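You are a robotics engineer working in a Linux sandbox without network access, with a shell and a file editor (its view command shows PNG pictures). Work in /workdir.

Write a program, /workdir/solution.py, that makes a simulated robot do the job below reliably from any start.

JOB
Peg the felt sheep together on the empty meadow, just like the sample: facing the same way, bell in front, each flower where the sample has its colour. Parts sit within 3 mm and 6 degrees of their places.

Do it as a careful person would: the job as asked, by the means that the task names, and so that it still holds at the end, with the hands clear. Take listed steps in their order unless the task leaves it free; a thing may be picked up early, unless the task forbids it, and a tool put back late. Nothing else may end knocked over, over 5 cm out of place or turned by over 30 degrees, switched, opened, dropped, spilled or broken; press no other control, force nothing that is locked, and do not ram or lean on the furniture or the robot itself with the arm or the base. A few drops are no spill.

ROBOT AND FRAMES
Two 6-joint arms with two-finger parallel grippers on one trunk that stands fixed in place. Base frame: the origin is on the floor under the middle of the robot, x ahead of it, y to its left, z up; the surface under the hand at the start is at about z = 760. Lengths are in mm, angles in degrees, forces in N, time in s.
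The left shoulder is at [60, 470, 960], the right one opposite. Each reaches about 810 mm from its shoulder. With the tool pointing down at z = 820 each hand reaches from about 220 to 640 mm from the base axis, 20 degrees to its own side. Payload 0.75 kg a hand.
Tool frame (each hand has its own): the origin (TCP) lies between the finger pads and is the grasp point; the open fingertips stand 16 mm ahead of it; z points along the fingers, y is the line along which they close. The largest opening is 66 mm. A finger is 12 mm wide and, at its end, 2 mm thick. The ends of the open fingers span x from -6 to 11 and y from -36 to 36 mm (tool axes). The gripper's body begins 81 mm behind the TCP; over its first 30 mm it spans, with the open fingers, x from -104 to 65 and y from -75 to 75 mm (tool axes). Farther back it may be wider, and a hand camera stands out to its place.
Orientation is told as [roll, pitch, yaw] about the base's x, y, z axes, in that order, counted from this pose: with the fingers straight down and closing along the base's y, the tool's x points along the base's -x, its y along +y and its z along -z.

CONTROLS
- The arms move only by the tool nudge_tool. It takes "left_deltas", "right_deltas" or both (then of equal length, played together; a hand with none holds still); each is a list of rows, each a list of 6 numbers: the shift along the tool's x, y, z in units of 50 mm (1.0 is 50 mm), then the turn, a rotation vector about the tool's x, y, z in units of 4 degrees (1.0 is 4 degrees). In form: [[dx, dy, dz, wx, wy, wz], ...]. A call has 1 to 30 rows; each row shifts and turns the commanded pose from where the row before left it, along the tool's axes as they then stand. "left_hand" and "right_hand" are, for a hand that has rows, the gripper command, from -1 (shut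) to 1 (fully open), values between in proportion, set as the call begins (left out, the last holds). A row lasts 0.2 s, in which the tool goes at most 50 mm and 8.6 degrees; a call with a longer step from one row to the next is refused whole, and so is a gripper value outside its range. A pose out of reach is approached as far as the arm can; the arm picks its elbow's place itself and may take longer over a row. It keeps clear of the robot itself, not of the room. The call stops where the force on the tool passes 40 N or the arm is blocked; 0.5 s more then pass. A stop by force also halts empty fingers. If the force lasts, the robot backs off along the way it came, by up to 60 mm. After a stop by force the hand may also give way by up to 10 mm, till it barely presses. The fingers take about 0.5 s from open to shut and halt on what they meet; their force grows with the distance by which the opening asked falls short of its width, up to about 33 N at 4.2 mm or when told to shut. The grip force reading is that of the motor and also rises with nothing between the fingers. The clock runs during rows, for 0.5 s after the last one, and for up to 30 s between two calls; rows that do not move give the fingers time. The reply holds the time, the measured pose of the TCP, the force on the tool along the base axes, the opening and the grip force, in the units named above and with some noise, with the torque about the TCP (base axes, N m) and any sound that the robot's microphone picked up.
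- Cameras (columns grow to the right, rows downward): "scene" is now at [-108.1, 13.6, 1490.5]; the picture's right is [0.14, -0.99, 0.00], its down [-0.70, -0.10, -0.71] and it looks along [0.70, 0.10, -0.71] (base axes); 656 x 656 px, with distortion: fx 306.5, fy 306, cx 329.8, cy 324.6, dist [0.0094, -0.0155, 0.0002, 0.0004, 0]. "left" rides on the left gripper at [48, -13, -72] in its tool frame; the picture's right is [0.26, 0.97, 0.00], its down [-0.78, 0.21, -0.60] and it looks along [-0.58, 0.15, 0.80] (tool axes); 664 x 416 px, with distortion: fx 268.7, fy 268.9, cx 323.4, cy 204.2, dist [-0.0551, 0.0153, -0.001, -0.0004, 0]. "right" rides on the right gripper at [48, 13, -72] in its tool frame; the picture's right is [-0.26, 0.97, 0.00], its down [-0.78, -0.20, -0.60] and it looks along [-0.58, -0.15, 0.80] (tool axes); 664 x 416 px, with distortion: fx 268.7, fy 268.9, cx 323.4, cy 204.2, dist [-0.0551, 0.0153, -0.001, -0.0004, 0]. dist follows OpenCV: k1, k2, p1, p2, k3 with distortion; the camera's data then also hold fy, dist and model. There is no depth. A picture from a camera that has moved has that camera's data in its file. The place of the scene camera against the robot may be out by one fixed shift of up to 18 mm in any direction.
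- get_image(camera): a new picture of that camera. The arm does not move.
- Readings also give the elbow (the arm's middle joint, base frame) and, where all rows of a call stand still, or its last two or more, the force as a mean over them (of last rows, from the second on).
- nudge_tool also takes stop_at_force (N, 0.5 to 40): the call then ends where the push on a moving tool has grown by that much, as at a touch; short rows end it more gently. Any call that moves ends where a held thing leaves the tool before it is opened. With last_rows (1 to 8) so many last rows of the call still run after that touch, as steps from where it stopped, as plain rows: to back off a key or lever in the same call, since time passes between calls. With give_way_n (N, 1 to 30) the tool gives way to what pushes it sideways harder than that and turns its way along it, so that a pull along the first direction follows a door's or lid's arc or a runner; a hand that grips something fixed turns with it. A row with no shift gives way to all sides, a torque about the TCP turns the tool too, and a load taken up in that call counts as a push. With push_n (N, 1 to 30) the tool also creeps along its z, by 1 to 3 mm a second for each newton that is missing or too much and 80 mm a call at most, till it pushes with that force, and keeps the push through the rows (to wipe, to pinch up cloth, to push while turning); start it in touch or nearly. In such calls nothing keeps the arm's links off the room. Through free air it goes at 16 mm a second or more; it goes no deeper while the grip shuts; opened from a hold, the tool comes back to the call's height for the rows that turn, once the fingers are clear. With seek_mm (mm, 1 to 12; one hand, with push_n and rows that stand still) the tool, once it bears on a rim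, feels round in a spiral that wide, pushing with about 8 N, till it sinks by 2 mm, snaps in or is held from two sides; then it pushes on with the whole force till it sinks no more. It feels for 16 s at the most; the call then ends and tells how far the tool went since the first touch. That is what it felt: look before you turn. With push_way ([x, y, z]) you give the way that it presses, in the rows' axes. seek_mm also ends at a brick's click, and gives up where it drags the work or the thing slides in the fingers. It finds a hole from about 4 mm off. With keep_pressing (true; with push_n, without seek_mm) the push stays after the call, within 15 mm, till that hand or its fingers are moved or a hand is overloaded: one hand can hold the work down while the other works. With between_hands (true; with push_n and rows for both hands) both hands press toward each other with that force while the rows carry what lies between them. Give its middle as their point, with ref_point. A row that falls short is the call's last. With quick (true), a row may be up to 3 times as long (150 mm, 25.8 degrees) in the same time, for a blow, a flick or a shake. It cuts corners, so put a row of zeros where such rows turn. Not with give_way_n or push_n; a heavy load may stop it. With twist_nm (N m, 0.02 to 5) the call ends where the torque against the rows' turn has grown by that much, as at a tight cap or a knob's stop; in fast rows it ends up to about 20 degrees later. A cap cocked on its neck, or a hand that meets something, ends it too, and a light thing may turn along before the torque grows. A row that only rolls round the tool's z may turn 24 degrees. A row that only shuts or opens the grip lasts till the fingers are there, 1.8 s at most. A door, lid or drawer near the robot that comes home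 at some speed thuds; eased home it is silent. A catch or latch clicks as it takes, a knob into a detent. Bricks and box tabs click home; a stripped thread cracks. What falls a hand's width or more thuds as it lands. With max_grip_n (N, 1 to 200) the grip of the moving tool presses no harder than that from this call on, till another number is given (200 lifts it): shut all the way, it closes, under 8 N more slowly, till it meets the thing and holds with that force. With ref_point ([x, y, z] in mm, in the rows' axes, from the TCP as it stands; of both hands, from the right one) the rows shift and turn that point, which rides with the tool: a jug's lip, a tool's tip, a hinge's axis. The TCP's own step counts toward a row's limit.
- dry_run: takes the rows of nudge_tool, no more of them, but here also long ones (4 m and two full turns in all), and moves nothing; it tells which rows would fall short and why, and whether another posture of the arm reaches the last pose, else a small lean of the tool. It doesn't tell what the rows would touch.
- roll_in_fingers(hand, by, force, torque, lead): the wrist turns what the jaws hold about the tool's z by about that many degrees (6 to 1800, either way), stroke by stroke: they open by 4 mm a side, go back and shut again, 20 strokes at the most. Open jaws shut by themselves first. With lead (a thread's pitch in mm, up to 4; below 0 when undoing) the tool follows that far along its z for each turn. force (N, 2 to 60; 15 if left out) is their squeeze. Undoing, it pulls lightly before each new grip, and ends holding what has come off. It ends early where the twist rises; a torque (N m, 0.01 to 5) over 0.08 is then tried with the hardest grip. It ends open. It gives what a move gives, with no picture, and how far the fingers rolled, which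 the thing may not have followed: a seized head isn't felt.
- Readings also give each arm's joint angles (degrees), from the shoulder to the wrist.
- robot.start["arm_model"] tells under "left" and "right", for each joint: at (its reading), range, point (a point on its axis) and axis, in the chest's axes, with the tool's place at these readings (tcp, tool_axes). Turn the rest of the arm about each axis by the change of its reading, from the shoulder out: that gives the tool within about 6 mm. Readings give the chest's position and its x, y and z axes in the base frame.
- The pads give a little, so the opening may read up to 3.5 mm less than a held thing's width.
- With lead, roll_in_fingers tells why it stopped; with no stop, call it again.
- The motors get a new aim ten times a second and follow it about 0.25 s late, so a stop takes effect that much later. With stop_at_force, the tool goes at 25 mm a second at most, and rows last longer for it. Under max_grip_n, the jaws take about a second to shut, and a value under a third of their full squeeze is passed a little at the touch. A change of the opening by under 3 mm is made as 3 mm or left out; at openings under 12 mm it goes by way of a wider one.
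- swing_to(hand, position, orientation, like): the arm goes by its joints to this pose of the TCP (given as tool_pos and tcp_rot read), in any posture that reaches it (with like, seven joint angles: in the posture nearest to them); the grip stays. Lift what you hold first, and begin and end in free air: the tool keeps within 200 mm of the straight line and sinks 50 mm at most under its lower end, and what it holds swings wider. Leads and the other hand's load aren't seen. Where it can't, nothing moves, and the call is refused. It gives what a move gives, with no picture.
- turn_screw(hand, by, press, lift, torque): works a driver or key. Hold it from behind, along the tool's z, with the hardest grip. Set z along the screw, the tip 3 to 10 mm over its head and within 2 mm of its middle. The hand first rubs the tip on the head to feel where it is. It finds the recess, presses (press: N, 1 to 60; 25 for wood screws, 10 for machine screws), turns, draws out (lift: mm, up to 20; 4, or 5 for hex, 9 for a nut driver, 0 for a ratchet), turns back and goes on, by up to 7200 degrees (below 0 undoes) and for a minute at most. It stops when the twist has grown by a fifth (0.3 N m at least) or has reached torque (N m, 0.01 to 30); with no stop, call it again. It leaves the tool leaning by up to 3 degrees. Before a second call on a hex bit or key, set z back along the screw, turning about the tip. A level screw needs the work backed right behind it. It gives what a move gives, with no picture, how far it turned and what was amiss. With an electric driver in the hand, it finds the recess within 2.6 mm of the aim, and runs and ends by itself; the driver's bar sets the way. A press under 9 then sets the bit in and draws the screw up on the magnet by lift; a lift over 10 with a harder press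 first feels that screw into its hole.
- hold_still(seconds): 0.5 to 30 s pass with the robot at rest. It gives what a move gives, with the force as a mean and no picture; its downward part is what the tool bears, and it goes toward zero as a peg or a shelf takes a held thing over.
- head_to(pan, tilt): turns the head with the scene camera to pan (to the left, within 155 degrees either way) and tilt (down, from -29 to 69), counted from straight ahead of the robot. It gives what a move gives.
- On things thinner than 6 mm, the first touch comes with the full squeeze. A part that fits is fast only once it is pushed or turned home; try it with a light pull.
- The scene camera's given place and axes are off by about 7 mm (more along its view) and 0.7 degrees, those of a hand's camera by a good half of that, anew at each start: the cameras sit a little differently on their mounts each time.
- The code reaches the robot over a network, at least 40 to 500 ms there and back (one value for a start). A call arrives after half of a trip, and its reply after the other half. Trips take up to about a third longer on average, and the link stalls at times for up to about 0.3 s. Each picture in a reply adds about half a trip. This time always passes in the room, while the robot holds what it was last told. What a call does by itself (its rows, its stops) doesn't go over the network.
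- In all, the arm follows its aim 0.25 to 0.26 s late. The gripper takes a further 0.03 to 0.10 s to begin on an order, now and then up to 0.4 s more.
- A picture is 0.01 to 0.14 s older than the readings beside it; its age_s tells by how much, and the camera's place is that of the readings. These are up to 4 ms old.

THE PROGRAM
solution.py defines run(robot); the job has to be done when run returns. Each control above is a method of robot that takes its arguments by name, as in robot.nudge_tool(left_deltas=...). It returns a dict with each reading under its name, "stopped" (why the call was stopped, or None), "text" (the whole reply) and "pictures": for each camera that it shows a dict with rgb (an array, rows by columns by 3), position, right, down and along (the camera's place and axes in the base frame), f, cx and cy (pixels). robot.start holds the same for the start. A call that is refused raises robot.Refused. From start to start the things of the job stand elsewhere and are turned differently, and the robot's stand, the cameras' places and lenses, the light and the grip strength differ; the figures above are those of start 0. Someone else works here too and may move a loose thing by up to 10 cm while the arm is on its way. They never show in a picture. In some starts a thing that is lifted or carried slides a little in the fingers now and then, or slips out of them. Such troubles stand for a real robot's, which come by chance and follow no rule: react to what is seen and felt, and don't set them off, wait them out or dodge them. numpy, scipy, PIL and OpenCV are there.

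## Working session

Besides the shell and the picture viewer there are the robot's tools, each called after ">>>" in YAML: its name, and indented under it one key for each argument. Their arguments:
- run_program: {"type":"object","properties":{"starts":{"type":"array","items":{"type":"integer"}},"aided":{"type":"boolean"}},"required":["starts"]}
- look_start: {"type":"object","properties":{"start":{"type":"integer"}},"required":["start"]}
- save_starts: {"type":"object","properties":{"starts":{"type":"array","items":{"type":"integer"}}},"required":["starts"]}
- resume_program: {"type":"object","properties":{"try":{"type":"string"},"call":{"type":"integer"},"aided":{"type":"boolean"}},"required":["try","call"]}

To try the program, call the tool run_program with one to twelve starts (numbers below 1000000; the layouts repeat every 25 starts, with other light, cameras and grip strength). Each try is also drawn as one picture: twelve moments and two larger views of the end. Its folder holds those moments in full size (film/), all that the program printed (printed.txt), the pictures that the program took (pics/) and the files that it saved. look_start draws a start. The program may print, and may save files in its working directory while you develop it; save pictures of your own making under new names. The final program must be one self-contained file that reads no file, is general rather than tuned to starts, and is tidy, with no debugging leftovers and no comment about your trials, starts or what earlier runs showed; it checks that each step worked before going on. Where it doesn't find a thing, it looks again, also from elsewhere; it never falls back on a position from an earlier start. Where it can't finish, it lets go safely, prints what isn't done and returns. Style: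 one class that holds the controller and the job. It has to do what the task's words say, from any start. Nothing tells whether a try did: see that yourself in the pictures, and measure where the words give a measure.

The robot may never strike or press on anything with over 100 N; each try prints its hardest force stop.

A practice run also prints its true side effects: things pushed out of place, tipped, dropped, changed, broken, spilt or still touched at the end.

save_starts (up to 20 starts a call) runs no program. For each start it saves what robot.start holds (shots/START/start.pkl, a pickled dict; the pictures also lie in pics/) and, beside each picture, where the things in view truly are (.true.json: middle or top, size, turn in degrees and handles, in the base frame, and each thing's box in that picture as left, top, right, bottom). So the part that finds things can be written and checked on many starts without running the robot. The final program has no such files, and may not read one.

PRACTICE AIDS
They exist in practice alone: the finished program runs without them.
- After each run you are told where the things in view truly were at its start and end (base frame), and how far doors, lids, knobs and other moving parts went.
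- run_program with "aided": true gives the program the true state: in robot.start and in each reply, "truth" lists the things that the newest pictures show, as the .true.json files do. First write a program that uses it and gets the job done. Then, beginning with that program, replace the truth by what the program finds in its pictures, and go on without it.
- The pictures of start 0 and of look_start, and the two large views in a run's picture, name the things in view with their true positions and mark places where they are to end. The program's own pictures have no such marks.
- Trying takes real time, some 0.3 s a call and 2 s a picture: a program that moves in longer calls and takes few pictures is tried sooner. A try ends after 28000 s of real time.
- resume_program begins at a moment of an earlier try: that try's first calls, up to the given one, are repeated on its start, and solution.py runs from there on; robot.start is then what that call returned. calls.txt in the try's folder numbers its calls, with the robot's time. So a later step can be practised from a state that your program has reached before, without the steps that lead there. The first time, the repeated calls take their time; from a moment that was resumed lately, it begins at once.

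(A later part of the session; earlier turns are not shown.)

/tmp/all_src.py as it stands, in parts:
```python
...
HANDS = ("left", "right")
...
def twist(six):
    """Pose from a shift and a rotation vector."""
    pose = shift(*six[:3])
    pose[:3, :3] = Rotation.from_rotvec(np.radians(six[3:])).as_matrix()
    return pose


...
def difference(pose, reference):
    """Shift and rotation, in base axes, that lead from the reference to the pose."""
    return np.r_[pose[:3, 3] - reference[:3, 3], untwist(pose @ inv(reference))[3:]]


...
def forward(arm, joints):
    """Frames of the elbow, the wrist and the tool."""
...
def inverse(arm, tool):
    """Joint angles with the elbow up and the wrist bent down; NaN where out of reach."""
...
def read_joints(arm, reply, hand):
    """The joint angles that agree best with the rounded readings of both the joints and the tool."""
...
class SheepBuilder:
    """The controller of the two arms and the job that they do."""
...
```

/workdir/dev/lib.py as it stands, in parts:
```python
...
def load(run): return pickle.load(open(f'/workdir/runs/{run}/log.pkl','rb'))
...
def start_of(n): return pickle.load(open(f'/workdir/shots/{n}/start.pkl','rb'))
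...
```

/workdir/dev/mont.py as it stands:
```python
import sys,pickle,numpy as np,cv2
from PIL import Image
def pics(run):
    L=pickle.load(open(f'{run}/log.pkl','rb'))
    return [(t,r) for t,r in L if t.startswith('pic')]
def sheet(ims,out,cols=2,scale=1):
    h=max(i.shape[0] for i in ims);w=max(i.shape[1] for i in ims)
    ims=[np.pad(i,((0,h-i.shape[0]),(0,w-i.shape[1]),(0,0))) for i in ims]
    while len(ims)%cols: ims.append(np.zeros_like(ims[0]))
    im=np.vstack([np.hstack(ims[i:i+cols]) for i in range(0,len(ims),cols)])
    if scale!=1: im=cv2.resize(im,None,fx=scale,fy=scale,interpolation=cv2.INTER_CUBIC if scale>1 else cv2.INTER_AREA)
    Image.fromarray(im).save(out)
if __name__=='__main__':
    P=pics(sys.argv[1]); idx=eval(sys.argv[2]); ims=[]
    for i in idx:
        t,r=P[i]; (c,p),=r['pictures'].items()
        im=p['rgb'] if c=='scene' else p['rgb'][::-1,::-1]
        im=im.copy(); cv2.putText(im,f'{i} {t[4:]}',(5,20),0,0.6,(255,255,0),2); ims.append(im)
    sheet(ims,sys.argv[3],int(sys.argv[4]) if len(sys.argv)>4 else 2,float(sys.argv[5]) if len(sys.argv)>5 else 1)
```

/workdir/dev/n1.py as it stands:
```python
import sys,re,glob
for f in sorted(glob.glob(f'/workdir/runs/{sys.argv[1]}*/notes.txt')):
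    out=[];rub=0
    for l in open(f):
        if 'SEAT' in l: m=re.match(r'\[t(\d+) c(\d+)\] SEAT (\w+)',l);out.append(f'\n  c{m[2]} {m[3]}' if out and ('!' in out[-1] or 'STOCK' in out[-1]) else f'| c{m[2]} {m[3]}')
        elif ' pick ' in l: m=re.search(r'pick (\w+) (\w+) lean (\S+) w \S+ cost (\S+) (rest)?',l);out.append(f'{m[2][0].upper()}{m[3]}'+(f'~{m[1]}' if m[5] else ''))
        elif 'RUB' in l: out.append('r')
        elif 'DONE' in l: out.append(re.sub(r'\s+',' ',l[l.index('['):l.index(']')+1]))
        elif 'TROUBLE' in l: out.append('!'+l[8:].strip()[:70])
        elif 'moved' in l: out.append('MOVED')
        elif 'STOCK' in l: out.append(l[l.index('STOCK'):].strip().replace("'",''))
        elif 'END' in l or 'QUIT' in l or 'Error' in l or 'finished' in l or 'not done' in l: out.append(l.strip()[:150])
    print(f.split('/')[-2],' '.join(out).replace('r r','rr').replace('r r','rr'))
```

View /workdir/v_a.png

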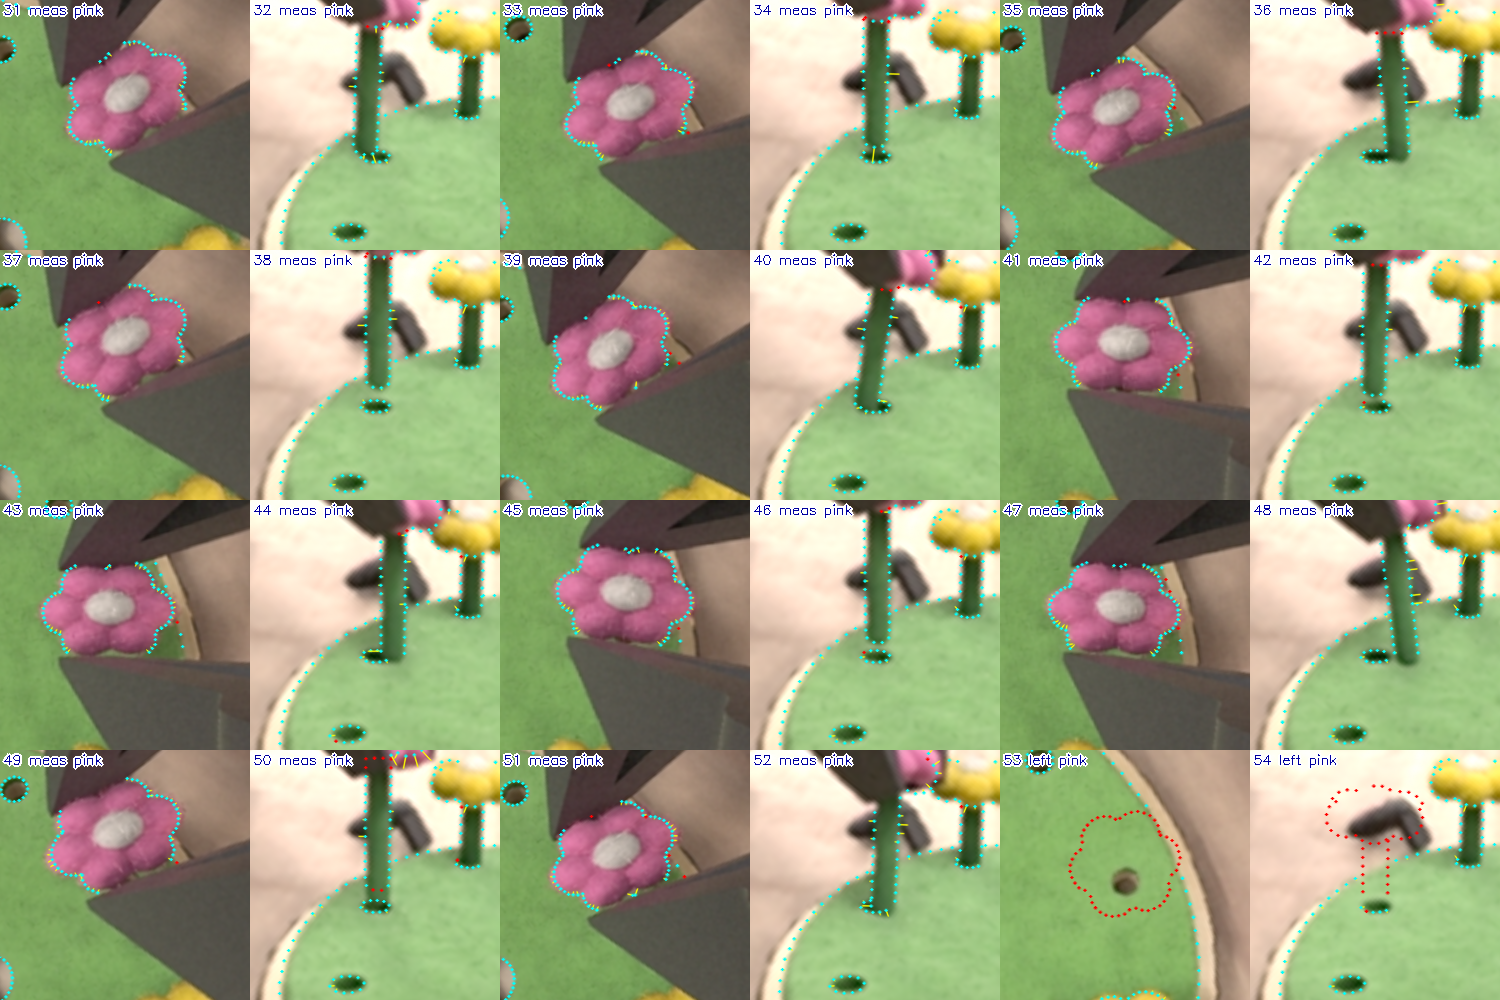

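```bash
cd /workdir && cat dev/lib.py; python3 dev/n1.py 019; cat > dev/j1.py <<'EOF'
exec(open('dev/lib.py').read())
import pickle
L=load(sys.argv[1]);a,b=int(sys.argv[2]),int(sys.argv[3]);hand=sys.argv[4]
for k in range(a-1,b):
    t,r=L[k]
    if t=='nudge_tool' and hand+'_deltas' in r['args']:
        print(k+1,len(r['args'][hand+'_deltas']),r[hand+'_tool_pos'],r[hand+'_joint angles'],r[hand+'_force'],r[hand+'_torque'])
EOF
python3 dev/j1.py 019_start4 88 150 left
```

```text
import sys,pickle,glob,json,time
import numpy as np,cv2
from PIL import Image
np.set_printoptions(precision=2,suppress=True,linewidth=180)
_src=''.join(open(_f).read() for _f in sorted(glob.glob('/workdir/src/*.py')))
open('/tmp/all_src.py','w').write(_src); exec(compile(_src,'/tmp/all_src.py','exec'))
sys.path.insert(0,'/workdir/dev')
from mont import sheet
def load(run): return pickle.load(open(f'/workdir/runs/{run}/log.pkl','rb'))
class Lazy(dict):
    def __init__(s,p,f): super().__init__(p);s.f=f
    def __missing__(s,k): return np.array(Image.open(s.f))[...,:3]
def shots(run):
    """(tag, camera, picture, last reading)"""
    out=[];last=None;L=load(run)
    F=sorted(glob.glob(f'/workdir/runs/{run}/pics/*.png'),key=lambda f:int(f.split('/')[-1].split('_')[0]));F=F[3:] if F[2].split('/')[-1][:3]==F[0].split('/')[-1][:3] else F
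    for t,r in L:
        if t.startswith('pic'):
            (h,p),=r['pictures'].items(); out.append((t[4:],h,Lazy(p,F[len(out)]),last))
        elif 'left_tool_pos' in r: last=r
    return out
def draw(view,things,others=(),zoom=4,size=None,centre=None,label='',search=2.5,flip=True):
    lines=[outline(view,t,list(things)+list(others)+list(getattr(view,'fingers',()))) for t in things]
    allp=np.concatenate([l.pixels for l in lines]+[np.zeros((0,2))])
    if not len(allp): allp=np.array([view.size/2])
    c=(allp.min(0)+allp.max(0))/2 if centre is None else np.array(centre)
    if size is None: size=np.ptp(allp,axis=0)+30
    size=np.broadcast_to(size,2)
    o=c-size/2
    M=np.array([[zoom,0,-o[0]*zoom],[0,zoom,-o[1]*zoom]])
    im=cv2.warpAffine(np.clip(view.rgb,0,255),M,tuple(int(x) for x in size*zoom),flags=cv2.INTER_CUBIC)
    im=(255*(np.clip(im,0,255)/255)**0.75).astype(np.uint8)
    for l in lines:
        if not len(l.pixels): continue
        off,w=find_edges(view,l,search)
        for p,n,d,k in zip(l.pixels,l.normals,off,w):
            a=((p-o)*zoom*8).astype(int);b=((p+n*d-o)*zoom*8).astype(int)
            if k>0.2: cv2.line(im,tuple(a),tuple(b),(255,255,0),1,cv2.LINE_AA,3)
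            cv2.circle(im,tuple(a),8,(0,255,255) if k>0.2 else (255,0,0),-1,cv2.LINE_AA,3)
    if flip: im=im[::-1,::-1].copy()
    cv2.putText(im,label,(3,14),0,0.45,(255,255,255),3);cv2.putText(im,label,(3,14),0,0.45,(0,0,160),1)
    return im
def flat_pts(view,px):
    return cv2.undistortPointsIter(np.asarray(px,float).reshape(-1,1,2),view.lens,view.dist,None,None,(3,20,1e-6)).reshape(-1,2)
def hull_dist(local,pts):
    p=local[:,:2]/local[:,2:]
    r=p[cv2.convexHull((p*1000).astype(np.float32),returnPoints=False)[:,0]]
    s=np.roll(r,-1,0)-r; n=s[:,::-1]*[1,-1]/norm(s)[:,None]
    return (pts@n.T-np.sum(r*n,1)).max(1)
class Light:
    """stand-in for piece() that skips the hull planes"""
    def __enter__(s):
        g=globals(); s.old=g['piece']; g['piece']=lambda points,*a,**k:Record(points=np.array(points,float),centre=0)
    def __exit__(s,*a): globals()['piece']=s.old
def shape_fit(build,par,sig,views,searches=(6,3,2),verbose=True):
    """build(dict)->list over views of (camera pose,[things],[others]); par: dict name->value(s); sig: dict name->sigma"""
    names=list(sig); sizes=[np.size(par[k]) for k in names]
    x0=np.concatenate([np.ravel(par[k]) for k in names]).astype(float); s0=np.concatenate([np.broadcast_to(np.ravel(sig[k]),n) for k,n in zip(names,sizes)]).astype(float)
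    def unpack(x):
        d=dict(par);i=0
        for k,n in zip(names,sizes): d[k]=x[i:i+n].reshape(np.shape(par[k])) if np.ndim(par[k]) else x[i]; i+=n
        return d
    x=x0.copy()
    for search in searches:
        obs=[]
        for vi,(v,(cam,things,others)) in enumerate(zip(views,build(unpack(x)))):
            v.pose=cam
            for ti,t in enumerate(things):
                l=outline(v,t,list(things)+list(others))
                if not len(l.points): continue
                off,w=find_edges(v,l,search); P=flat_pts(v,l.pixels+l.normals*off[:,None])
                for k in set(l.owner):
                    m=(l.owner==k)&(w>0.2)
                    if m.any(): obs.append((vi,ti,k,P[m],np.sqrt(w[m]*t.shape[k].trust)))
        def res(x,split=False):
            with Light(): B=build(unpack(x))
            ic=[inv(b[0]) for b in B]
            r=[hull_dist(carry(ic[vi]@B[vi][1][ti].pose,B[vi][1][ti].shape[k].points),P)*views[vi].lens[0,0]*w for vi,ti,k,P,w in obs]
            return r if split else np.concatenate(r)
        for it in range(4):
            r=res(x); J=np.stack([(res(x+np.eye(len(x))[i]*0.02)-r)/0.02 for i in range(len(x))],1)
            w=1/(1+(r/max(0.7,search/3/(it+1)))**2)
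            N=J.T@(J*w[:,None])+np.diag(s0**-2)
            x=x-np.linalg.solve(N,J.T@(w*r)+(x-x0)/s0**2)
        r=res(x)
        if verbose: print('search',search,'n',len(r),'mad',np.median(np.abs(r)).round(3),'out',(np.abs(r)>1.3).mean().round(3))
    d=unpack(x); B=build(d)
    for v,b in zip(views,B): v.pose=b[0]
    d['_sd']=unpack(np.sqrt(np.diag(np.linalg.inv(N)))); d['_res']=[(o[:3],q) for o,q in zip(obs,res(x,True))]
    return d,B
def show(d,keys):
    for k in keys: print(' ',k,np.round(d[k],2),'+-',np.round(d['_sd'][k],2))
NOMINAL={'left':twist([48.5,-13,-72.2,-31.2,-24,72.4]),'right':twist([48.5,12.8,-72.8,-25.7,-33.4,100.8])}
def start_of(n): return pickle.load(open(f'/workdir/shots/{n}/start.pkl','rb'))
def truth_of(n): return json.load(open(f'/workdir/shots/{n}/pics/000_scene.true.json'))['things']
exec(open('/workdir/dev/logger.py').read())
def builder5():
    b=SheepBuilder(Record(start=start_of(5))); cal5(b); return b
def views_of(run,b=None,tags=None):
    b=b or builder5(); out=[]
    for t,h,p,r in shots(run):
        if h=='scene' or (tags and t not in tags): continue
        b.note(r); b.robot.get_image=lambda camera:{'pictures':{h:p}}
        v=b.look(h); v.tag=t; out.append(v)
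    return out
def tile(v,point,mm=70,px=270,label=''):
    c=project(v,np.array([point],float))[0]; s=mm*268/norm(np.array(point)-v.pose[:3,3]); z=px/s
    up=project(v,np.array([point])+[0,0,5.])[0]-c; ang=np.degrees(np.arctan2(up[0],-up[1]))
    M=cv2.getRotationMatrix2D(tuple(c),ang,z); M[:,2]+=px/2-c
    im=cv2.warpAffine(np.clip(v.rgb,0,255),M,(px,px),flags=cv2.INTER_CUBIC)
    im=(255*(np.clip(im,0,255)/255)**0.7).astype(np.uint8); cv2.putText(im,label,(3,14),0,0.45,(255,255,255),3);cv2.putText(im,label,(3,14),0,0.45,(0,0,160),1)
    return im,M
def over(v,things,point=None,mm=70,px=270,label='',others=(),search=2.5):
    if point is None: point=carry(things[0].pose,np.mean([p.centre for p in things[0].shape[:2]],0))
    im,M=tile(v,point,mm,px,label)
    for t in things:
        l=outline(v,t,list(things)+list(others)+list(getattr(v,'fingers',())))
        if not len(l.pixels): continue
        off,w=find_edges(v,l,search)
        for p,n,d,k in zip(l.pixels,l.normals,off,w):
            a=((M@np.r_[p,1])*8).astype(int);b=((M@np.r_[p+n*d,1])*8).astype(int)
            if k>0.2: cv2.line(im,tuple(a),tuple(b),(255,255,0),1,cv2.LINE_AA,3)
            cv2.circle(im,tuple(a),8,(0,255,255) if k>0.2 else (255,0,0),-1,cv2.LINE_AA,3)
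    return im
def snaps(run,want=lambda tag,index:True):
    S=shots(run);out=[]
    def th(d): t=place(d['shape'],d['pose'],floor=d['floor']);t.kind=d['kind'];return t
    for e in pickle.load(open(f'/workdir/runs/{run}/extra.pkl','rb')):
        tag,vs,things,others,point=e;V=[]
        if not want(tag,vs[0]['index']): continue
        for d in vs:
            v=make_view(S[d['index']][2],d['pose']);v.fingers=[th(f) for f in d['fingers']];v.index=d['index'];V.append(v)
        out.append(Record(tag=tag,views=V,things=[th(t) for t in things],others=[th(t) for t in others],point=point))
    return out
def snapsheet(S,out='v_a.png',cols=6,mm=70,px=270,raw=False):
    sheet([tile(v,s.point,mm,px,f'{v.index} {s.tag}')[0] if raw else over(v,s.things,s.point,mm,px,f'{v.index} {s.tag}',s.others) for s in S for v in s.views],out,cols)
def replay(run):
    """builder, scene views, hand views of a logged run"""
    L=load(run);st=dict(start_of(5));first=[r for t,r in L if 'left_tool_pos' in r][0]
    b=SheepBuilder(Record(start=st));S=[];V=[]
    for k,(t,h,p,r) in enumerate(shots(run)):
        if h=='scene': S.append(make_view(p,given_camera(p)));continue
        b.note(r);b.robot.get_image=lambda camera:{'pictures':{h:p}};v=b.look(h);v.index=k;V.append(v)
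    return b,S,V
019_start0 STOCK ............... [] missing [] 
  c33 pink R25/25 rrrr [1.3 0.5] | c98 pink R25/25 r [0.4 1.3] | c132 blue R25/25 rr [0.8 0.4] | c179 yellow R25/25 r [0.7 1.9] | c212 orange L25/25 r [0.4 1.9] | c246 leg R25/25 r [0.6 0.5] | c281 leg R25/26 r [1.1 0.8] | c317 leg R35/35 r [1.2 0.3] | c351 leg R35/35 r [0.6 0.1] | c386 body L40/39 r [1.4 0.6] | c423 tuft R15/14 r [1.5 1.4] | c460 collar R20/19 r [0.5 3.5] | c494 head R20/19 r [1.4 1.8] | c529 ear L30/6~ear | c550 ear R25/25 r [2.3 7.6] | c587 ear L45/22~ear | c607 ear R15/45 rrr [1.7 9.3] | c661 tuft L50/50 r [0.3 0.5] the sheep is finished END 1440.9 2108.549708366394
019_start11 STOCK ............... [(leg, 0.48), (leg, 0.44), (leg, 0.47)] missing [] 
  c32 leg L45/45 rr [0.5 0.4] | c79 leg R45/43 r [0.7 0.9] | c115 orange R35/35 r [0.1 1.5] | c149 blue R40/40 r [0.3 1.4] | c185 leg L35/35 r [0.4 0.4] | c221 leg L30/29 r [1.3 2. ] | c256 leg L35/33 rrr [0.7 1.2] | c315 pink L25/25 r [1. 4.5] | c351 yellow L20/20 r [1.4 2.6] | c386 body R0/2~body | c407 body L40/40 r [4.4 8. ] !the body part does not sit well STOCK .#######....... [(tuft, 0.49), (tuft, 0.48), (leg, 0.34)] missing [] 
  c467 leg !no leg part is in reach STOCK ..##..##....... [(body, 0.5), (tuft, 0.48), (tuft, 0.48), (leg, 0.45)] missing [] QUIT END 1089.7 1423.8108487129211
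019_start2 STOCK ............... [(ear, 0.45)] missing [] 
  c34 yellow R40/40 r [0.3 0.2] | c67 pink R30/30 r [1.1 1. ] | c102 leg R25/25 r [0.6 0.5] | c136 leg R30/30 rrrr [0.2 1.9] | c206 blue R20/20 r [1. 2.4] | c240 orange R10/10 r [1.1 2.3] | c274 leg R35/35 r [0.4 0.2] | c309 leg R35/35 r [0.4 0.1] | c343 body R20/18 rr !the right arm cannot reach !the right arm cannot reach !the right arm cannot reach !the right arm cannot reach STOCK #########...... [(ear, 0.41)] missing [] 
  c411 tuft R30/28 r [1.8 0.7] | c444 collar R35/34 r [1.5 2. ] | c476 head R30/29 r [0.6 2. ] | c514 ear R39/47 !the right arm was stopped: stopped in row 9 (right hand): the held thi STOCK #########.##... [(tuft, 0.38), (ear, 0.34)] missing [] 
  c551 tuft !no tuft part is in reach STOCK ############... [(ear, 0.48), (ear, 0.33)] missing [] 
  c573 ear R40/22 r [0.7 0.6] !the ear part does not sit well STOCK ############... [(ear, 0.41)] missing [] 
  c650 ear R30/14~ear | c670 ear L60/34 r [1.4 8.3] | c706 ear !no ear part is in reach STOCK #########.##... [(tuft, 0.38)] missing [] QUIT END 1732.2 2258.477096557617
019_start4 STOCK ............... [(leg, 0.45), (leg, 0.5), (leg, 0.47), (leg, 0.42)] missing [] 
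  c32 yellow L35/35 rr [0.8 1.6] | c73 pink L25/25 rrrrr [0.1 0.1] !the pink part does not sit well STOCK #.............. [] missing [] 
  c177 pink !no pink part is in reach STOCK #.............. [] missing [] 
  c199 pink !no pink part is in reach STOCK #.............. [] missing [] 
  c221 pink !no pink part is in reach STOCK #.............. [] missing [] 
  c243 pink !no pink part is in reach STOCK #.............. [] missing [] 
  c265 pink !no pink part is in reach STOCK #.............. [] missing [] 
  c287 pink !no pink part is in reach STOCK #.............. [] missing [] QUIT END 776.1 925.7097189426422
019_start5 STOCK ............... [(leg, 0.45), (leg, 0.46)] missing [] 
  c33 orange R0/1 r [0.7 0.4] | c65 blue R0/1 r [0.5 2.1] | c96 pink R0/1 r [1.7 2. ] | c132 yellow R5/4 rr [1.7 2.9] | c175 leg R0/1 !the right arm has no free way r [2.1 3.1] STOCK ####........... [(leg, 0.48), (tuft, 0.46), (leg, 0.5)] missing [] 
  c234 leg R0/1 r [1. 2.5] | c270 leg R0/1 r [1.3 0.8] | c307 leg R0/1 r [2.7 0.2] | c343 leg R0/2 !the right arm has no free way r [2.3 2.8] STOCK #######........ [(tuft, 0.46), (leg, 0.44)] missing [] 
  c404 leg R0/1 !the right arm has no free way r [1. 1.1] STOCK #######........ [(tuft, 0.48), (leg, 0.5)] missing [] 
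  c461 leg R0/0 !the right arm has no free way r [1.2 0.8] STOCK #######........ [(tuft, 0.5)] missing [] 
  c517 leg R0/0 !the right arm has no free way r [1.8 1.2] STOCK #######........ [(tuft, 0.48), (leg, 0.5)] missing [] 
  c573 leg R0/1 !the right arm has no free way rrr [3.3 3.4] STOCK #######........ [(tuft, 0.47), (leg, 0.33)] missing [] 
  c653 leg !no leg part is in reach STOCK #######........ [(tuft, 0.48), (leg, 0.34)] missing [] QUIT END 1454.2 1965.8999149799347
019_start6 STOCK ............... [(leg, 0.44), (leg, 0.46), (leg, 0.43), (ear, 0.48)] missing [] 
  c32 yellow L45/45 r [0.5 1.8] | c68 leg R35/35 r [0.5 0.2] | c104 leg R35/35 r [0.5 1.3] | c143 pink L35/35 r [1.4 2.6] | c178 blue R30/30 r [0.8 2.5] | c214 leg R30/31 r [0.3 0.5] | c251 leg R35/36 r [1. 1.1] | c288 orange R20/20 rr [0.7 1.9] | c330 body R25/25 r [2.5 1.3] | c365 tuft L45/45 r [2. 1.1] | c401 collar R0/1~collar !the collar part has nowhere to go STOCK ##########..... [(ear, 0.47), (tuft, 0.48)] missing [] 
  c447 collar R40/39 r [1. 1.8] | c485 head R40/39 r [1. 2.3] | c520 ear L55/29 r [2.4 8.8] | c558 ear L60/31~ear | c583 ear R15/18~ear | c607 ear R30/15~ear | c630 ear R30/12~ear | c650 ear R30/8~ear | c673 ear R30/13~ear QUIT END 1595.5 2212.393431186676
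88 7 [539.1, 16.0, 831.7] [39.3, 60.1, 0.0, 38.8, 15.9, 60.2, 146.9] [1.5, -1.8, 0.5] [-0.01, 0.04, 0.0]
93 7 [541.2, 17.1, 833.9] [38.8, 58.7, 0.0, 41.7, 17.9, 57.6, 144.1] [1.9, -1.4, 0.0] [-0.01, 0.01, 0.0]
96 5 [540.4, 15.6, 834.8] [38.8, 58.7, 0.0, 41.7, 18.6, 57.5, 144.1] [1.9, -1.4, -0.5] [0.06, 0.02, -0.02]
97 9 [541.9, 13.4, 831.6] [38.7, 59.3, 0.0, 41.3, 19.1, 56.9, 144.1] [-1.3, 0.8, 1.3] [0.06, -0.02, -0.03]
98 5 [543.0, 13.4, 832.0] [38.7, 59.3, 0.0, 41.1, 18.9, 56.7, 144.1] [0.6, -0.7, 1.4] [0.02, 0.02, -0.03]
99 7 [542.1, 13.8, 830.8] [38.7, 59.4, 0.0, 41.1, 19.1, 57.0, 144.0] [0.5, -0.8, 5.5] [0.0, 0.13, -0.01]
100 1 [541.9, 14.5, 831.0] [38.7, 59.4, 0.0, 41.0, 18.7, 57.2, 144.1] [1.2, -0.6, 1.4] [0.08, 0.03, -0.03]
103 6 [542.8, 14.0, 837.5] [38.7, 59.3, 0.0, 39.8, 18.4, 58.5, 144.4] [0.6, -1.9, 0.2] [0.03, 0.0, -0.02]
104 9 [541.5, 15.0, 837.2] [38.4, 65.7, 0.0, 26.4, 18.1, 69.8, 147.3] [1.7, -1.2, -0.8] [0.01, 0.0, 0.01]
107 5 [541.3, 14.3, 831.3] [38.3, 66.1, 0.0, 26.8, 18.3, 69.1, 147.1] [5.1, -4.8, 0.5] [0.03, 0.05, 0.0]
108 9 [543.4, 12.3, 831.0] [38.3, 66.8, 0.0, 25.7, 18.7, 68.8, 147.0] [-3.2, 3.9, 0.5] [-0.02, -0.07, 0.05]
109 5 [542.8, 11.0, 830.1] [38.4, 66.6, 0.0, 26.3, 18.8, 68.3, 147.0] [-2.1, 0.7, 2.1] [-0.03, -0.05, 0.01]
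110 7 [541.0, 12.5, 830.0] [38.5, 66.7, 0.0, 25.9, 18.3, 69.3, 147.0] [-5.0, 3.0, 0.1] [-0.01, -0.01, -0.01]
111 1 [542.0, 12.4, 829.8] [38.5, 66.8, 0.0, 25.8, 18.2, 69.1, 147.3] [4.8, -4.1, 1.2] [0.0, 0.06, -0.05]
114 6 [543.7, 10.6, 840.3] [38.5, 66.2, 0.0, 25.2, 18.2, 69.4, 147.2] [2.2, -1.2, -0.8] [0.01, -0.01, 0.03]
115 11 [545.3, 17.7, 835.5] [36.9, 57.1, 0.0, 46.5, 26.3, 52.8, 137.9] [5.1, -3.1, -0.3] [0.04, 0.07, -0.01]
116 6 [541.3, 17.3, 833.9] [37.1, 57.1, 0.0, 46.6, 26.1, 53.5, 137.7] [0.9, -0.1, -0.9] [0.03, 0.03, 0.03]
119 5 [541.4, 17.2, 835.1] [37.1, 57.0, 0.0, 46.4, 26.0, 53.8, 137.5] [-3.1, 2.5, -0.8] [-0.02, -0.05, 0.03]
120 9 [544.0, 15.9, 829.6] [37.1, 57.9, 0.0, 46.0, 26.4, 52.9, 137.5] [-3.1, 3.1, 1.6] [0.04, 0.03, -0.01]
121 5 [544.7, 15.1, 829.5] [37.0, 57.9, 0.0, 46.1, 26.8, 52.3, 137.4] [0.6, 0.3, 1.4] [0.05, 0.03, 0.03]
122 7 [544.5, 15.4, 829.1] [37.0, 58.0, 0.0, 45.9, 26.7, 52.6, 137.4] [3.5, -2.1, 4.6] [-0.01, 0.09, -0.04]
123 1 [544.6, 15.8, 829.2] [37.0, 58.0, 0.0, 46.0, 26.5, 52.7, 137.4] [0.7, -0.7, 3.4] [-0.12, 0.01, 0.02]
126 6 [544.8, 14.9, 833.7] [37.0, 57.9, 0.0, 45.3, 26.4, 53.4, 137.5] [2.4, -2.5, -0.5] [-0.01, -0.04, 0.02]
127 6 [541.4, 17.8, 834.1] [37.0, 56.8, 0.0, 47.3, 26.8, 52.9, 137.0] [4.1, -2.1, -0.3] [0.02, 0.04, -0.01]
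130 5 [541.1, 18.3, 833.2] [37.0, 56.7, 0.0, 47.5, 26.8, 52.8, 136.9] [-0.4, -0.3, 0.2] [0.02, 0.0, 0.02]
131 9 [544.9, 16.0, 829.9] [36.9, 57.5, 0.0, 47.0, 27.4, 51.7, 136.8] [0.9, -0.5, 0.8] [0.0, 0.01, -0.04]
132 5 [545.1, 16.4, 828.6] [36.9, 57.6, 0.0, 47.1, 27.5, 51.5, 136.9] [-2.7, 1.8, 0.7] [-0.02, -0.01, -0.02]
133 7 [542.8, 18.0, 827.8] [36.8, 57.7, 0.0, 46.8, 27.1, 52.7, 136.8] [-1.7, 1.3, 1.5] [-0.08, -0.07, 0.01]
134 1 [543.6, 17.2, 827.7] [36.9, 57.7, 0.0, 46.9, 27.2, 52.2, 136.8] [3.9, -3.8, 2.0] [0.03, 0.1, -0.01]
137 6 [544.2, 16.4, 831.7] [36.9, 57.5, 0.0, 46.6, 27.3, 52.5, 136.9] [4.2, -2.7, -0.2] [0.03, 0.05, -0.03]
138 12 [540.4, 14.7, 832.9] [37.6, 65.4, 0.0, 28.4, 21.3, 68.6, 145.2] [4.6, -4.0, -1.1] [-0.01, 0.0, 0.02]
141 5 [539.8, 15.9, 828.5] [37.6, 65.2, 0.0, 29.7, 21.3, 67.7, 144.9] [3.2, -3.3, 0.2] [-0.08, -0.01, 0.03]
142 9 [543.9, 11.5, 827.0] [37.6, 65.8, 0.0, 29.0, 21.7, 66.1, 144.8] [3.4, -2.2, 4.9] [0.0, 0.04, -0.03]
143 5 [543.8, 12.0, 827.5] [37.6, 66.5, 0.0, 27.6, 21.4, 67.4, 145.3] [0.2, -0.2, 0.9] [-0.02, 0.04, -0.04]
144 7 [542.8, 13.7, 825.9] [37.6, 66.4, 0.0, 27.8, 21.1, 67.6, 145.3] [-2.0, 1.0, 4.2] [-0.04, -0.02, -0.01]
145 1 [542.8, 14.1, 826.1] [37.6, 66.2, 0.0, 28.2, 21.1, 67.4, 145.3] [-2.0, 1.2, 0.5] [-0.06, -0.06, 0.03]
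148 9 [544.6, 11.6, 825.7] [37.6, 67.0, 0.0, 26.9, 21.3, 67.4, 145.2] [0.1, -0.8, 4.1] [-0.03, 0.0, 0.0]
149 3 [544.2, 12.9, 825.0] [37.6, 67.0, 0.0, 26.9, 21.0, 67.7, 145.2] [-0.5, 0.9, 0.0] [-0.03, 0.0, -0.03]
150 8 [545.3, 14.7, 839.1] [37.5, 66.6, 0.0, 25.0, 20.7, 70.0, 145.5] [-3.5, 1.9, -0.8] [0.0, -0.04, -0.02]
```

```bash
cd /workdir && cat > dev/q1.py <<'EOF'
exec(open('dev/lib.py').read())
def jac(arm,q):
    here,*m=forward(arm,q+np.r_[np.zeros((1,6)),0.01*np.eye(6)])[2]
    return np.array([difference(p,here)/0.01 for p in m]).T   # mm/deg, deg/deg
def data(run):
    n=int(run.split('start')[1]);b=SheepBuilder(Record(start=start_of(n)));out={h:[] for h in HANDS}
    aim={h:b.arms[h].aim for h in HANDS};bad=set()
    for k,(t,r) in enumerate(load(run)):
        if t!='nudge_tool': continue
        for h in HANDS:
            arm=b.arms[h];rows=r['args'].get(h+'_deltas')
            if rows is None or h in bad: continue
            if r['stopped'] or 'out of reach' in r['text']: bad.add(h);continue
            seq=[aim[h]]
            for row in rows: seq.append(seq[-1]@twist(np.array(row)*[50,50,50,4,4,4]))
            aim[h]=seq[-1];q0=arm.joints;q=arm.joints=read_joints(arm,r,h);J=jac(arm,q)
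            tau=J[:3].T@r[h+'_force']*57.3/1000+J[3:].T@r[h+'_torque']
            out[h].append(Record(k=k+1,q0=q0,q=q,aim=inverse(arm,aim[h]),pose=aim[h],seq=inverse(arm,np.array(seq)),tau=tau,J=J,n=len(rows),F=np.array(r[h+'_force']),held=r[h+'_gripper_width']<60))
    return b,out
if __name__=='__main__':
  for run in ('019_start0','019_start4','019_start6','019_start11'):
    b,D=data(run)
    for h in HANDS:
        d=D[h];e=np.array([x.aim-x.q for x in d]);tau=np.array([x.tau for x in d]);print(run,h,len(d))
        for i in range(6):
            A=np.c_[tau[:,i],np.ones(len(d))];c=np.linalg.lstsq(A,e[:,i],rcond=None)[0]
            print('  j',i,'slope deg/Nm %.3f const %.2f'%tuple(c),'sd e %.2f res %.2f'%(e[:,i].std(),(e[:,i]-A@c).std()),'tau pct',np.percentile(tau[:,i],[2,16,50,84,98]).round(2))
EOF
python3 dev/q1.py
```

```text
019_start0 left 140
  j 0 slope deg/Nm 0.059 const 0.08 sd e 0.19 res 0.19 tau pct [-0.55 -0.24  0.06  0.37  0.8 ]
  j 1 slope deg/Nm -0.122 const -1.43 sd e 0.50 res 0.49 tau pct [-0.92 -0.32  0.1   0.63  0.95]
  j 2 slope deg/Nm -0.234 const -0.09 sd e 0.50 res 0.48 tau pct [-1.15 -0.65  0.17  0.72  1.28]
  j 3 slope deg/Nm -1.013 const -0.04 sd e 0.35 res 0.33 tau pct [-0.23 -0.09  0.01  0.09  0.16]
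  j 4 slope deg/Nm -0.249 const -0.24 sd e 0.33 res 0.31 tau pct [-0.82 -0.42  0.06  0.45  0.83]
  j 5 slope deg/Nm -0.337 const 0.22 sd e 0.31 res 0.31 tau pct [-0.06 -0.03  0.    0.03  0.05]
019_start0 right 339
  j 0 slope deg/Nm -0.035 const 0.12 sd e 0.17 res 0.17 tau pct [-0.66 -0.34  0.02  0.34  0.77]
  j 1 slope deg/Nm -0.201 const -0.88 sd e 0.41 res 0.38 tau pct [-2.44 -0.43  0.06  0.53  0.95]
  j 2 slope deg/Nm -0.004 const -0.94 sd e 0.46 res 0.46 tau pct [-1.51 -0.72 -0.06  0.67  1.32]
  j 3 slope deg/Nm -0.739 const -0.34 sd e 0.27 res 0.26 tau pct [-0.23 -0.11 -0.01  0.09  0.19]
  j 4 slope deg/Nm -0.342 const 0.14 sd e 0.37 res 0.32 tau pct [-1.08 -0.59 -0.04  0.48  1.04]
  j 5 slope deg/Nm -2.054 const 0.46 sd e 0.29 res 0.28 tau pct [-0.07 -0.03  0.    0.03  0.07]
019_start4 left 137
  j 0 slope deg/Nm -0.103 const -0.10 sd e 0.16 res 0.16 tau pct [-0.85 -0.38 -0.03  0.3   0.71]
  j 1 slope deg/Nm -0.056 const -1.19 sd e 0.54 res 0.54 tau pct [-3.01 -0.6   0.03  0.47  0.97]
  j 2 slope deg/Nm -0.111 const -0.31 sd e 0.61 res 0.60 tau pct [-2.01 -0.95 -0.11  0.64  1.21]
  j 3 slope deg/Nm -0.385 const -0.06 sd e 0.22 res 0.22 tau pct [-0.22 -0.09  0.01  0.13  0.38]
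  j 4 slope deg/Nm -0.167 const -0.25 sd e 0.38 res 0.37 tau pct [-1.3  -0.67 -0.09  0.51  1.14]
  j 5 slope deg/Nm -2.716 const 0.19 sd e 0.28 res 0.27 tau pct [-0.06 -0.03 -0.    0.03  0.06]
019_start4 right 60
  j 0 slope deg/Nm -0.327 const -0.12 sd e 0.22 res 0.20 tau pct [-0.6  -0.29  0.03  0.36  0.59]
  j 1 slope deg/Nm -0.147 const -1.13 sd e 0.47 res 0.46 tau pct [-0.59 -0.16  0.1   0.7   0.98]
  j 2 slope deg/Nm -0.066 const 0.11 sd e 0.53 res 0.53 tau pct [-1.11 -0.52  0.12  1.08  1.39]
  j 3 slope deg/Nm -0.450 const 0.04 sd e 0.27 res 0.26 tau pct [-0.31 -0.11 -0.    0.11  0.23]
  j 4 slope deg/Nm -0.195 const -0.51 sd e 0.38 res 0.36 tau pct [-0.79 -0.34  0.02  0.7   1.33]
  j 5 slope deg/Nm -3.773 const 0.20 sd e 0.35 res 0.34 tau pct [-0.05 -0.03  0.    0.03  0.06]
019_start6 left 154
  j 0 slope deg/Nm -0.051 const 0.21 sd e 0.24 res 0.24 tau pct [-0.64 -0.31 -0.02  0.32  0.55]
  j 1 slope deg/Nm -0.088 const -1.24 sd e 0.50 res 0.49 tau pct [-0.78 -0.25  0.16  0.51  0.92]
  j 2 slope deg/Nm -0.156 const -0.40 sd e 0.60 res 0.59 tau pct [-1.01 -0.57  0.12  0.68  1.24]
  j 3 slope deg/Nm -0.749 const -0.49 sd e 0.38 res 0.37 tau pct [-0.19 -0.09 -0.01  0.11  0.2 ]
  j 4 slope deg/Nm -0.347 const -0.18 sd e 0.47 res 0.45 tau pct [-0.7  -0.38  0.02  0.43  0.87]
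  j 5 slope deg/Nm -2.390 const 0.60 sd e 0.43 res 0.43 tau pct [-0.06 -0.03 -0.    0.03  0.05]
019_start6 right 341
  j 0 slope deg/Nm -0.050 const -0.17 sd e 0.16 res 0.16 tau pct [-0.67 -0.35 -0.03  0.3   0.63]
  j 1 slope deg/Nm -0.094 const -1.41 sd e 0.42 res 0.41 tau pct [-1.85 -0.37  0.13  0.6   0.99]
  j 2 slope deg/Nm -0.041 const -0.22 sd e 0.45 res 0.45 tau pct [-1.39 -0.67  0.08  0.8   1.28]
  j 3 slope deg/Nm -0.368 const 0.04 sd e 0.25 res 0.25 tau pct [-0.23 -0.1  -0.01  0.08  0.19]
  j 4 slope deg/Nm -0.325 const -0.25 sd e 0.39 res 0.36 tau pct [-0.96 -0.5   0.05  0.59  0.96]
  j 5 slope deg/Nm -0.453 const 0.13 sd e 0.25 res 0.24 tau pct [-0.06 -0.02 -0.    0.02  0.05]
019_start11 left 209
  j 0 slope deg/Nm -0.008 const -0.06 sd e 0.15 res 0.15 tau pct [-0.7  -0.31  0.02  0.34  0.76]
  j 1 slope deg/Nm -0.195 const -1.08 sd e 0.53 res 0.51 tau pct [-1.92 -0.54  0.02  0.61  1.02]
  j 2 slope deg/Nm -0.133 const -1.05 sd e 0.69 res 0.68 tau pct [-1.4  -0.76 -0.01  0.8   1.38]
  j 3 slope deg/Nm -0.588 const -0.05 sd e 0.26 res 0.25 tau pct [-0.21 -0.1  -0.    0.09  0.24]
  j 4 slope deg/Nm -0.258 const 0.15 sd e 0.43 res 0.40 tau pct [-0.95 -0.55  0.02  0.52  1.02]
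  j 5 slope deg/Nm -2.261 const 0.23 sd e 0.33 res 0.32 tau pct [-0.06 -0.03  0.    0.03  0.06]
019_start11 right 124
  j 0 slope deg/Nm -0.072 const -0.02 sd e 0.18 res 0.18 tau pct [-0.82 -0.32  0.    0.34  0.59]
  j 1 slope deg/Nm -0.030 const -1.19 sd e 0.50 res 0.50 tau pct [-0.91 -0.38  0.03  0.51  1.  ]
  j 2 slope deg/Nm -0.179 const -0.73 sd e 0.46 res 0.45 tau pct [-1.32 -0.71  0.05  0.7   1.21]
  j 3 slope deg/Nm -0.617 const 0.07 sd e 0.27 res 0.26 tau pct [-0.2  -0.1   0.02  0.1   0.17]
  j 4 slope deg/Nm -0.226 const 0.23 sd e 0.35 res 0.33 tau pct [-0.89 -0.47 -0.    0.49  1.01]
  j 5 slope deg/Nm -2.601 const 0.11 sd e 0.36 res 0.36 tau pct [-0.06 -0.02  0.01  0.04  0.06]
```

```bash
cd /workdir && cat > dev/q2.py <<'EOF'
__name__='x';exec(open('dev/q1.py').read())
b,D=data(sys.argv[1])
for x in D[sys.argv[4]]:
    if int(sys.argv[2])<=x.k<=int(sys.argv[3]): print(x.k,x.n,'q',x.q[[0,1,2,4]],'dq',(x.q-x.q0)[:5],'e',(x.aim-x.q)[:5],'e2',(x.seq[-2]-x.q)[:5])
EOF
python3 dev/q2.py 019_start4 86 149 left
```

```text
87 28 q [39.17 59.51 36.8  63.2 ] dq [-11.46  27.69 -53.36  -2.7   28.45] e [-0.02 -1.64  0.02 -0.09 -0.54] e2 [-0.39 -0.84 -0.38 -0.21 -0.42]
88 7 q [39.32 60.06 38.82 60.24] dq [ 0.15  0.55  2.02  0.32 -2.96] e [-0.13 -1.59 -0.43 -0.12  0.07] e2 [ 0.24 -0.79 -0.03  0.   -0.05]
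93 7 q [38.76 58.68 41.69 57.6 ] dq [-0.56 -1.38  2.87  1.99 -2.64] e [-0.07 -1.5  -0.65  0.09  0.07] e2 [-0.44 -2.3  -0.25  0.21 -0.05]
96 5 q [38.74 58.65 41.71 57.54] dq [-0.02 -0.03  0.02  0.68 -0.07] e [-0.06 -1.41 -0.61 -0.02 -0.18] e2 [-0.06 -0.61 -0.61  0.1  -0.3 ]
97 9 q [38.72 59.28 41.28 56.89] dq [-0.02  0.63 -0.43  0.52 -0.65] e [-0.04 -0.55 -0.18 -0.21 -0.48] e2 [-0.04 -0.59 -0.18  0.1  -0.  ]
98 5 q [38.72 59.32 41.15 56.74] dq [-0.    0.04 -0.14 -0.21 -0.14] e [-0.04 -0.56 -0.04  0.12 -0.48] e2 [-0.04 -0.63 -0.04  0.48  0.18]
99 7 q [38.67 59.42 41.13 57.02] dq [-0.04  0.1  -0.02  0.21  0.27] e [ 0.01 -0.75 -0.03 -0.52  0.01] e2 [ 0.01 -0.75 -0.03 -0.52  0.01]
100 1 q [38.72 59.39 41.06 57.27] dq [ 0.04 -0.04 -0.07 -0.4   0.25] e [-0.04 -1.52  0.04 -0.01 -0.36] e2 [-0.04 -0.72  0.04 -0.13 -0.24]
103 6 q [38.72 59.36 39.82 58.5 ] dq [-0.   -0.02 -1.24 -0.31  1.23] e [-0.06 -1.77  0.31  0.16 -0.79] e2 [-0.06 -2.57 -0.09  0.04 -0.67]
104 9 q [38.33 65.71 26.43 69.84] dq [ -0.38   6.35 -13.39  -0.32  11.34] e [-0.09 -2.05  0.97  0.21 -1.07] e2 [-0.46 -1.25  0.57  0.09 -0.95]
107 5 q [38.35 66.1  26.81 69.12] dq [ 0.02  0.39  0.38  0.23 -0.72] e [-0.1  -1.88 -0.5   0.   -0.04] e2 [-0.1  -1.08 -0.5   0.12 -0.16]
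108 9 q [38.28 66.76 25.74 68.89] dq [-0.07  0.66 -1.06  0.38 -0.23] e [-0.02 -1.35  0.64 -0.25 -0.78] e2 [-0.02 -1.38  0.64  0.09 -0.32]
109 5 q [38.39 66.59 26.31 68.31] dq [ 0.11 -0.17  0.56  0.1  -0.58] e [-0.14 -1.16  0.07 -0.25 -0.34] e2 [-0.14 -1.2   0.07  0.15  0.29]
110 7 q [38.49 66.68 25.91 69.32] dq [ 0.09  0.09 -0.4  -0.49  1.01] e [-0.23 -1.32  0.47 -0.12 -0.6 ] e2 [-0.23 -1.32  0.47 -0.12 -0.6 ]
111 1 q [38.48 66.77 25.8  69.12] dq [-0.01  0.08 -0.11 -0.12 -0.2 ] e [-0.22 -2.21  0.58  0.12 -0.52] e2 [-0.22 -1.41  0.58  0.   -0.4 ]
114 6 q [38.49 66.18 25.18 69.4 ] dq [ 0.02 -0.59 -0.62  0.02  0.28] e [-0.11 -1.4  -0.49 -0.02  0.04] e2 [-0.11 -2.2  -0.89 -0.14  0.16]
115 11 q [36.88 57.08 46.51 52.82] dq [ -1.62  -9.1   21.33   8.1  -16.58] e [ 0.06 -1.85 -0.39 -0.05  0.14] e2 [-0.31 -2.65  0.01  0.07  0.02]
116 6 q [37.1  57.07 46.61 53.53] dq [ 0.23 -0.01  0.1  -0.21  0.71] e [-0.08 -1.84 -0.47  0.08 -0.19] e2 [ 0.29 -1.84 -0.07 -0.04 -0.07]
119 5 q [37.1  57.05 46.4  53.78] dq [-0.   -0.02 -0.21 -0.08  0.25] e [-0.06 -1.63 -0.25  0.13 -0.65] e2 [-0.06 -0.83 -0.25  0.25 -0.77]
120 9 q [37.04 57.89 45.99 52.88] dq [-0.06  0.85 -0.42  0.38 -0.9 ] e [-0.01 -0.63  0.13  0.11 -0.72] e2 [-0.01 -0.67  0.13  0.35 -0.33]
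121 5 q [37.02 57.9  46.16 52.35] dq [-0.03  0.01  0.17  0.41 -0.53] e [ 0.02 -0.62 -0.05 -0.18 -0.31] e2 [ 0.02 -0.67 -0.05  0.09  0.24]
122 7 q [37.01 58.01 45.95 52.65] dq [-0.01  0.11 -0.2  -0.11  0.3 ] e [ 0.03 -0.81  0.16 -0.5   0.05] e2 [ 0.03 -0.81  0.16 -0.5   0.05]
123 1 q [37.01 57.96 45.97 52.7 ] dq [ 0.   -0.04  0.02 -0.18  0.05] e [ 0.03 -1.57  0.14 -0.2  -0.12] e2 [ 0.03 -0.77  0.14 -0.32  0.  ]
126 6 q [37.02 57.88 45.3  53.41] dq [ 0.01 -0.09 -0.68 -0.09  0.71] e [-0.08 -2.04  0.17 -0.04 -0.45] e2 [-0.08 -2.84 -0.23 -0.16 -0.33]
127 6 q [36.96 56.76 47.35 52.95] dq [-0.07 -1.11  2.05  0.38 -0.46] e [-0.11 -1.52 -0.69  0.06  0.13] e2 [-0.48 -2.32 -0.29  0.18  0.01]
130 5 q [36.95 56.72 47.57 52.85] dq [-0.01 -0.04  0.23 -0.   -0.1 ] e [-0.09 -1.36 -0.84  0.04 -0.09] e2 [-0.09 -0.56 -0.84 -0.08 -0.21]
131 9 q [36.87 57.5  47.03 51.72] dq [-0.07  0.78 -0.55  0.6  -1.13] e [-0.02 -0.56 -0.25  0.38 -0.28] e2 [-0.02 -0.63 -0.25  0.37  0.41]
132 5 q [36.83 57.57 47.15 51.55] dq [-0.04  0.07  0.12  0.1  -0.17] e [ 0.02 -0.58 -0.37  0.26 -0.31] e2 [ 0.02 -0.68 -0.37  0.52  0.66]
133 7 q [36.82 57.65 46.85 52.75] dq [-0.01  0.08 -0.3  -0.39  1.2 ] e [ 0.03 -0.82 -0.07 -0.15 -0.54] e2 [ 0.03 -0.82 -0.07 -0.15 -0.54]
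134 1 q [36.86 57.66 46.94 52.26] dq [ 0.04  0.01  0.1   0.09 -0.5 ] e [-0.01 -1.64 -0.16 -0.11 -0.17] e2 [-0.01 -0.84 -0.16 -0.23 -0.05]
137 6 q [36.84 57.48 46.63 52.53] dq [-0.02 -0.19 -0.32  0.09  0.27] e [-0.08 -1.7  -0.68 -0.23  0.13] e2 [-0.08 -2.5  -1.08 -0.35  0.25]
138 12 q [37.6  65.43 28.38 68.55] dq [  0.76   7.96 -18.25  -5.97  16.02] e [-0.17 -1.7  -0.44  0.07 -0.04] e2 [ 0.2  -0.9  -0.84 -0.05  0.08]
141 5 q [37.58 65.17 29.69 67.7 ] dq [-0.02 -0.26  1.31  0.01 -0.85] e [-0.12 -1.05 -1.89 -0.32  0.65] e2 [-0.12 -0.25 -1.89 -0.44  0.53]
142 9 q [37.63 65.84 29.04 66.13] dq [ 0.05  0.66 -0.65  0.39 -1.57] e [-0.18 -0.35 -0.57 -0.42  0.4 ] e2 [-0.18 -0.38 -0.57 -0.1   0.86]
143 5 q [37.63 66.46 27.56 67.37] dq [-0.01  0.63 -1.47 -0.3   1.24] e [-0.17 -0.96  0.91 -0.01 -0.98] e2 [-0.17 -1.    0.91  0.36 -0.34]
144 7 q [37.63 66.39 27.84 67.65] dq [ 0.   -0.07  0.28 -0.29  0.28] e [-0.17 -0.97  0.63 -0.11 -0.51] e2 [-0.17 -0.97  0.63 -0.11 -0.51]
145 1 q [37.61 66.17 28.24 67.46] dq [-0.01 -0.22  0.4  -0.02 -0.19] e [-0.16 -1.55  0.23  0.03 -0.44] e2 [-0.16 -0.75  0.23 -0.09 -0.32]
148 9 q [37.63 66.97 26.9  67.42] dq [ 0.02  0.79 -1.34  0.23 -0.04] e [-0.15 -1.03  0.12 -0.23 -0.22] e2 [-0.15 -0.23  0.12 -0.11 -0.34]
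149 3 q [37.63 66.96 26.91 67.74] dq [-0.   -0.    0.01 -0.3   0.31] e [-0.14 -1.03  0.11  0.08 -0.53] e2 [-0.14 -1.03  0.11  0.08 -0.53]
```

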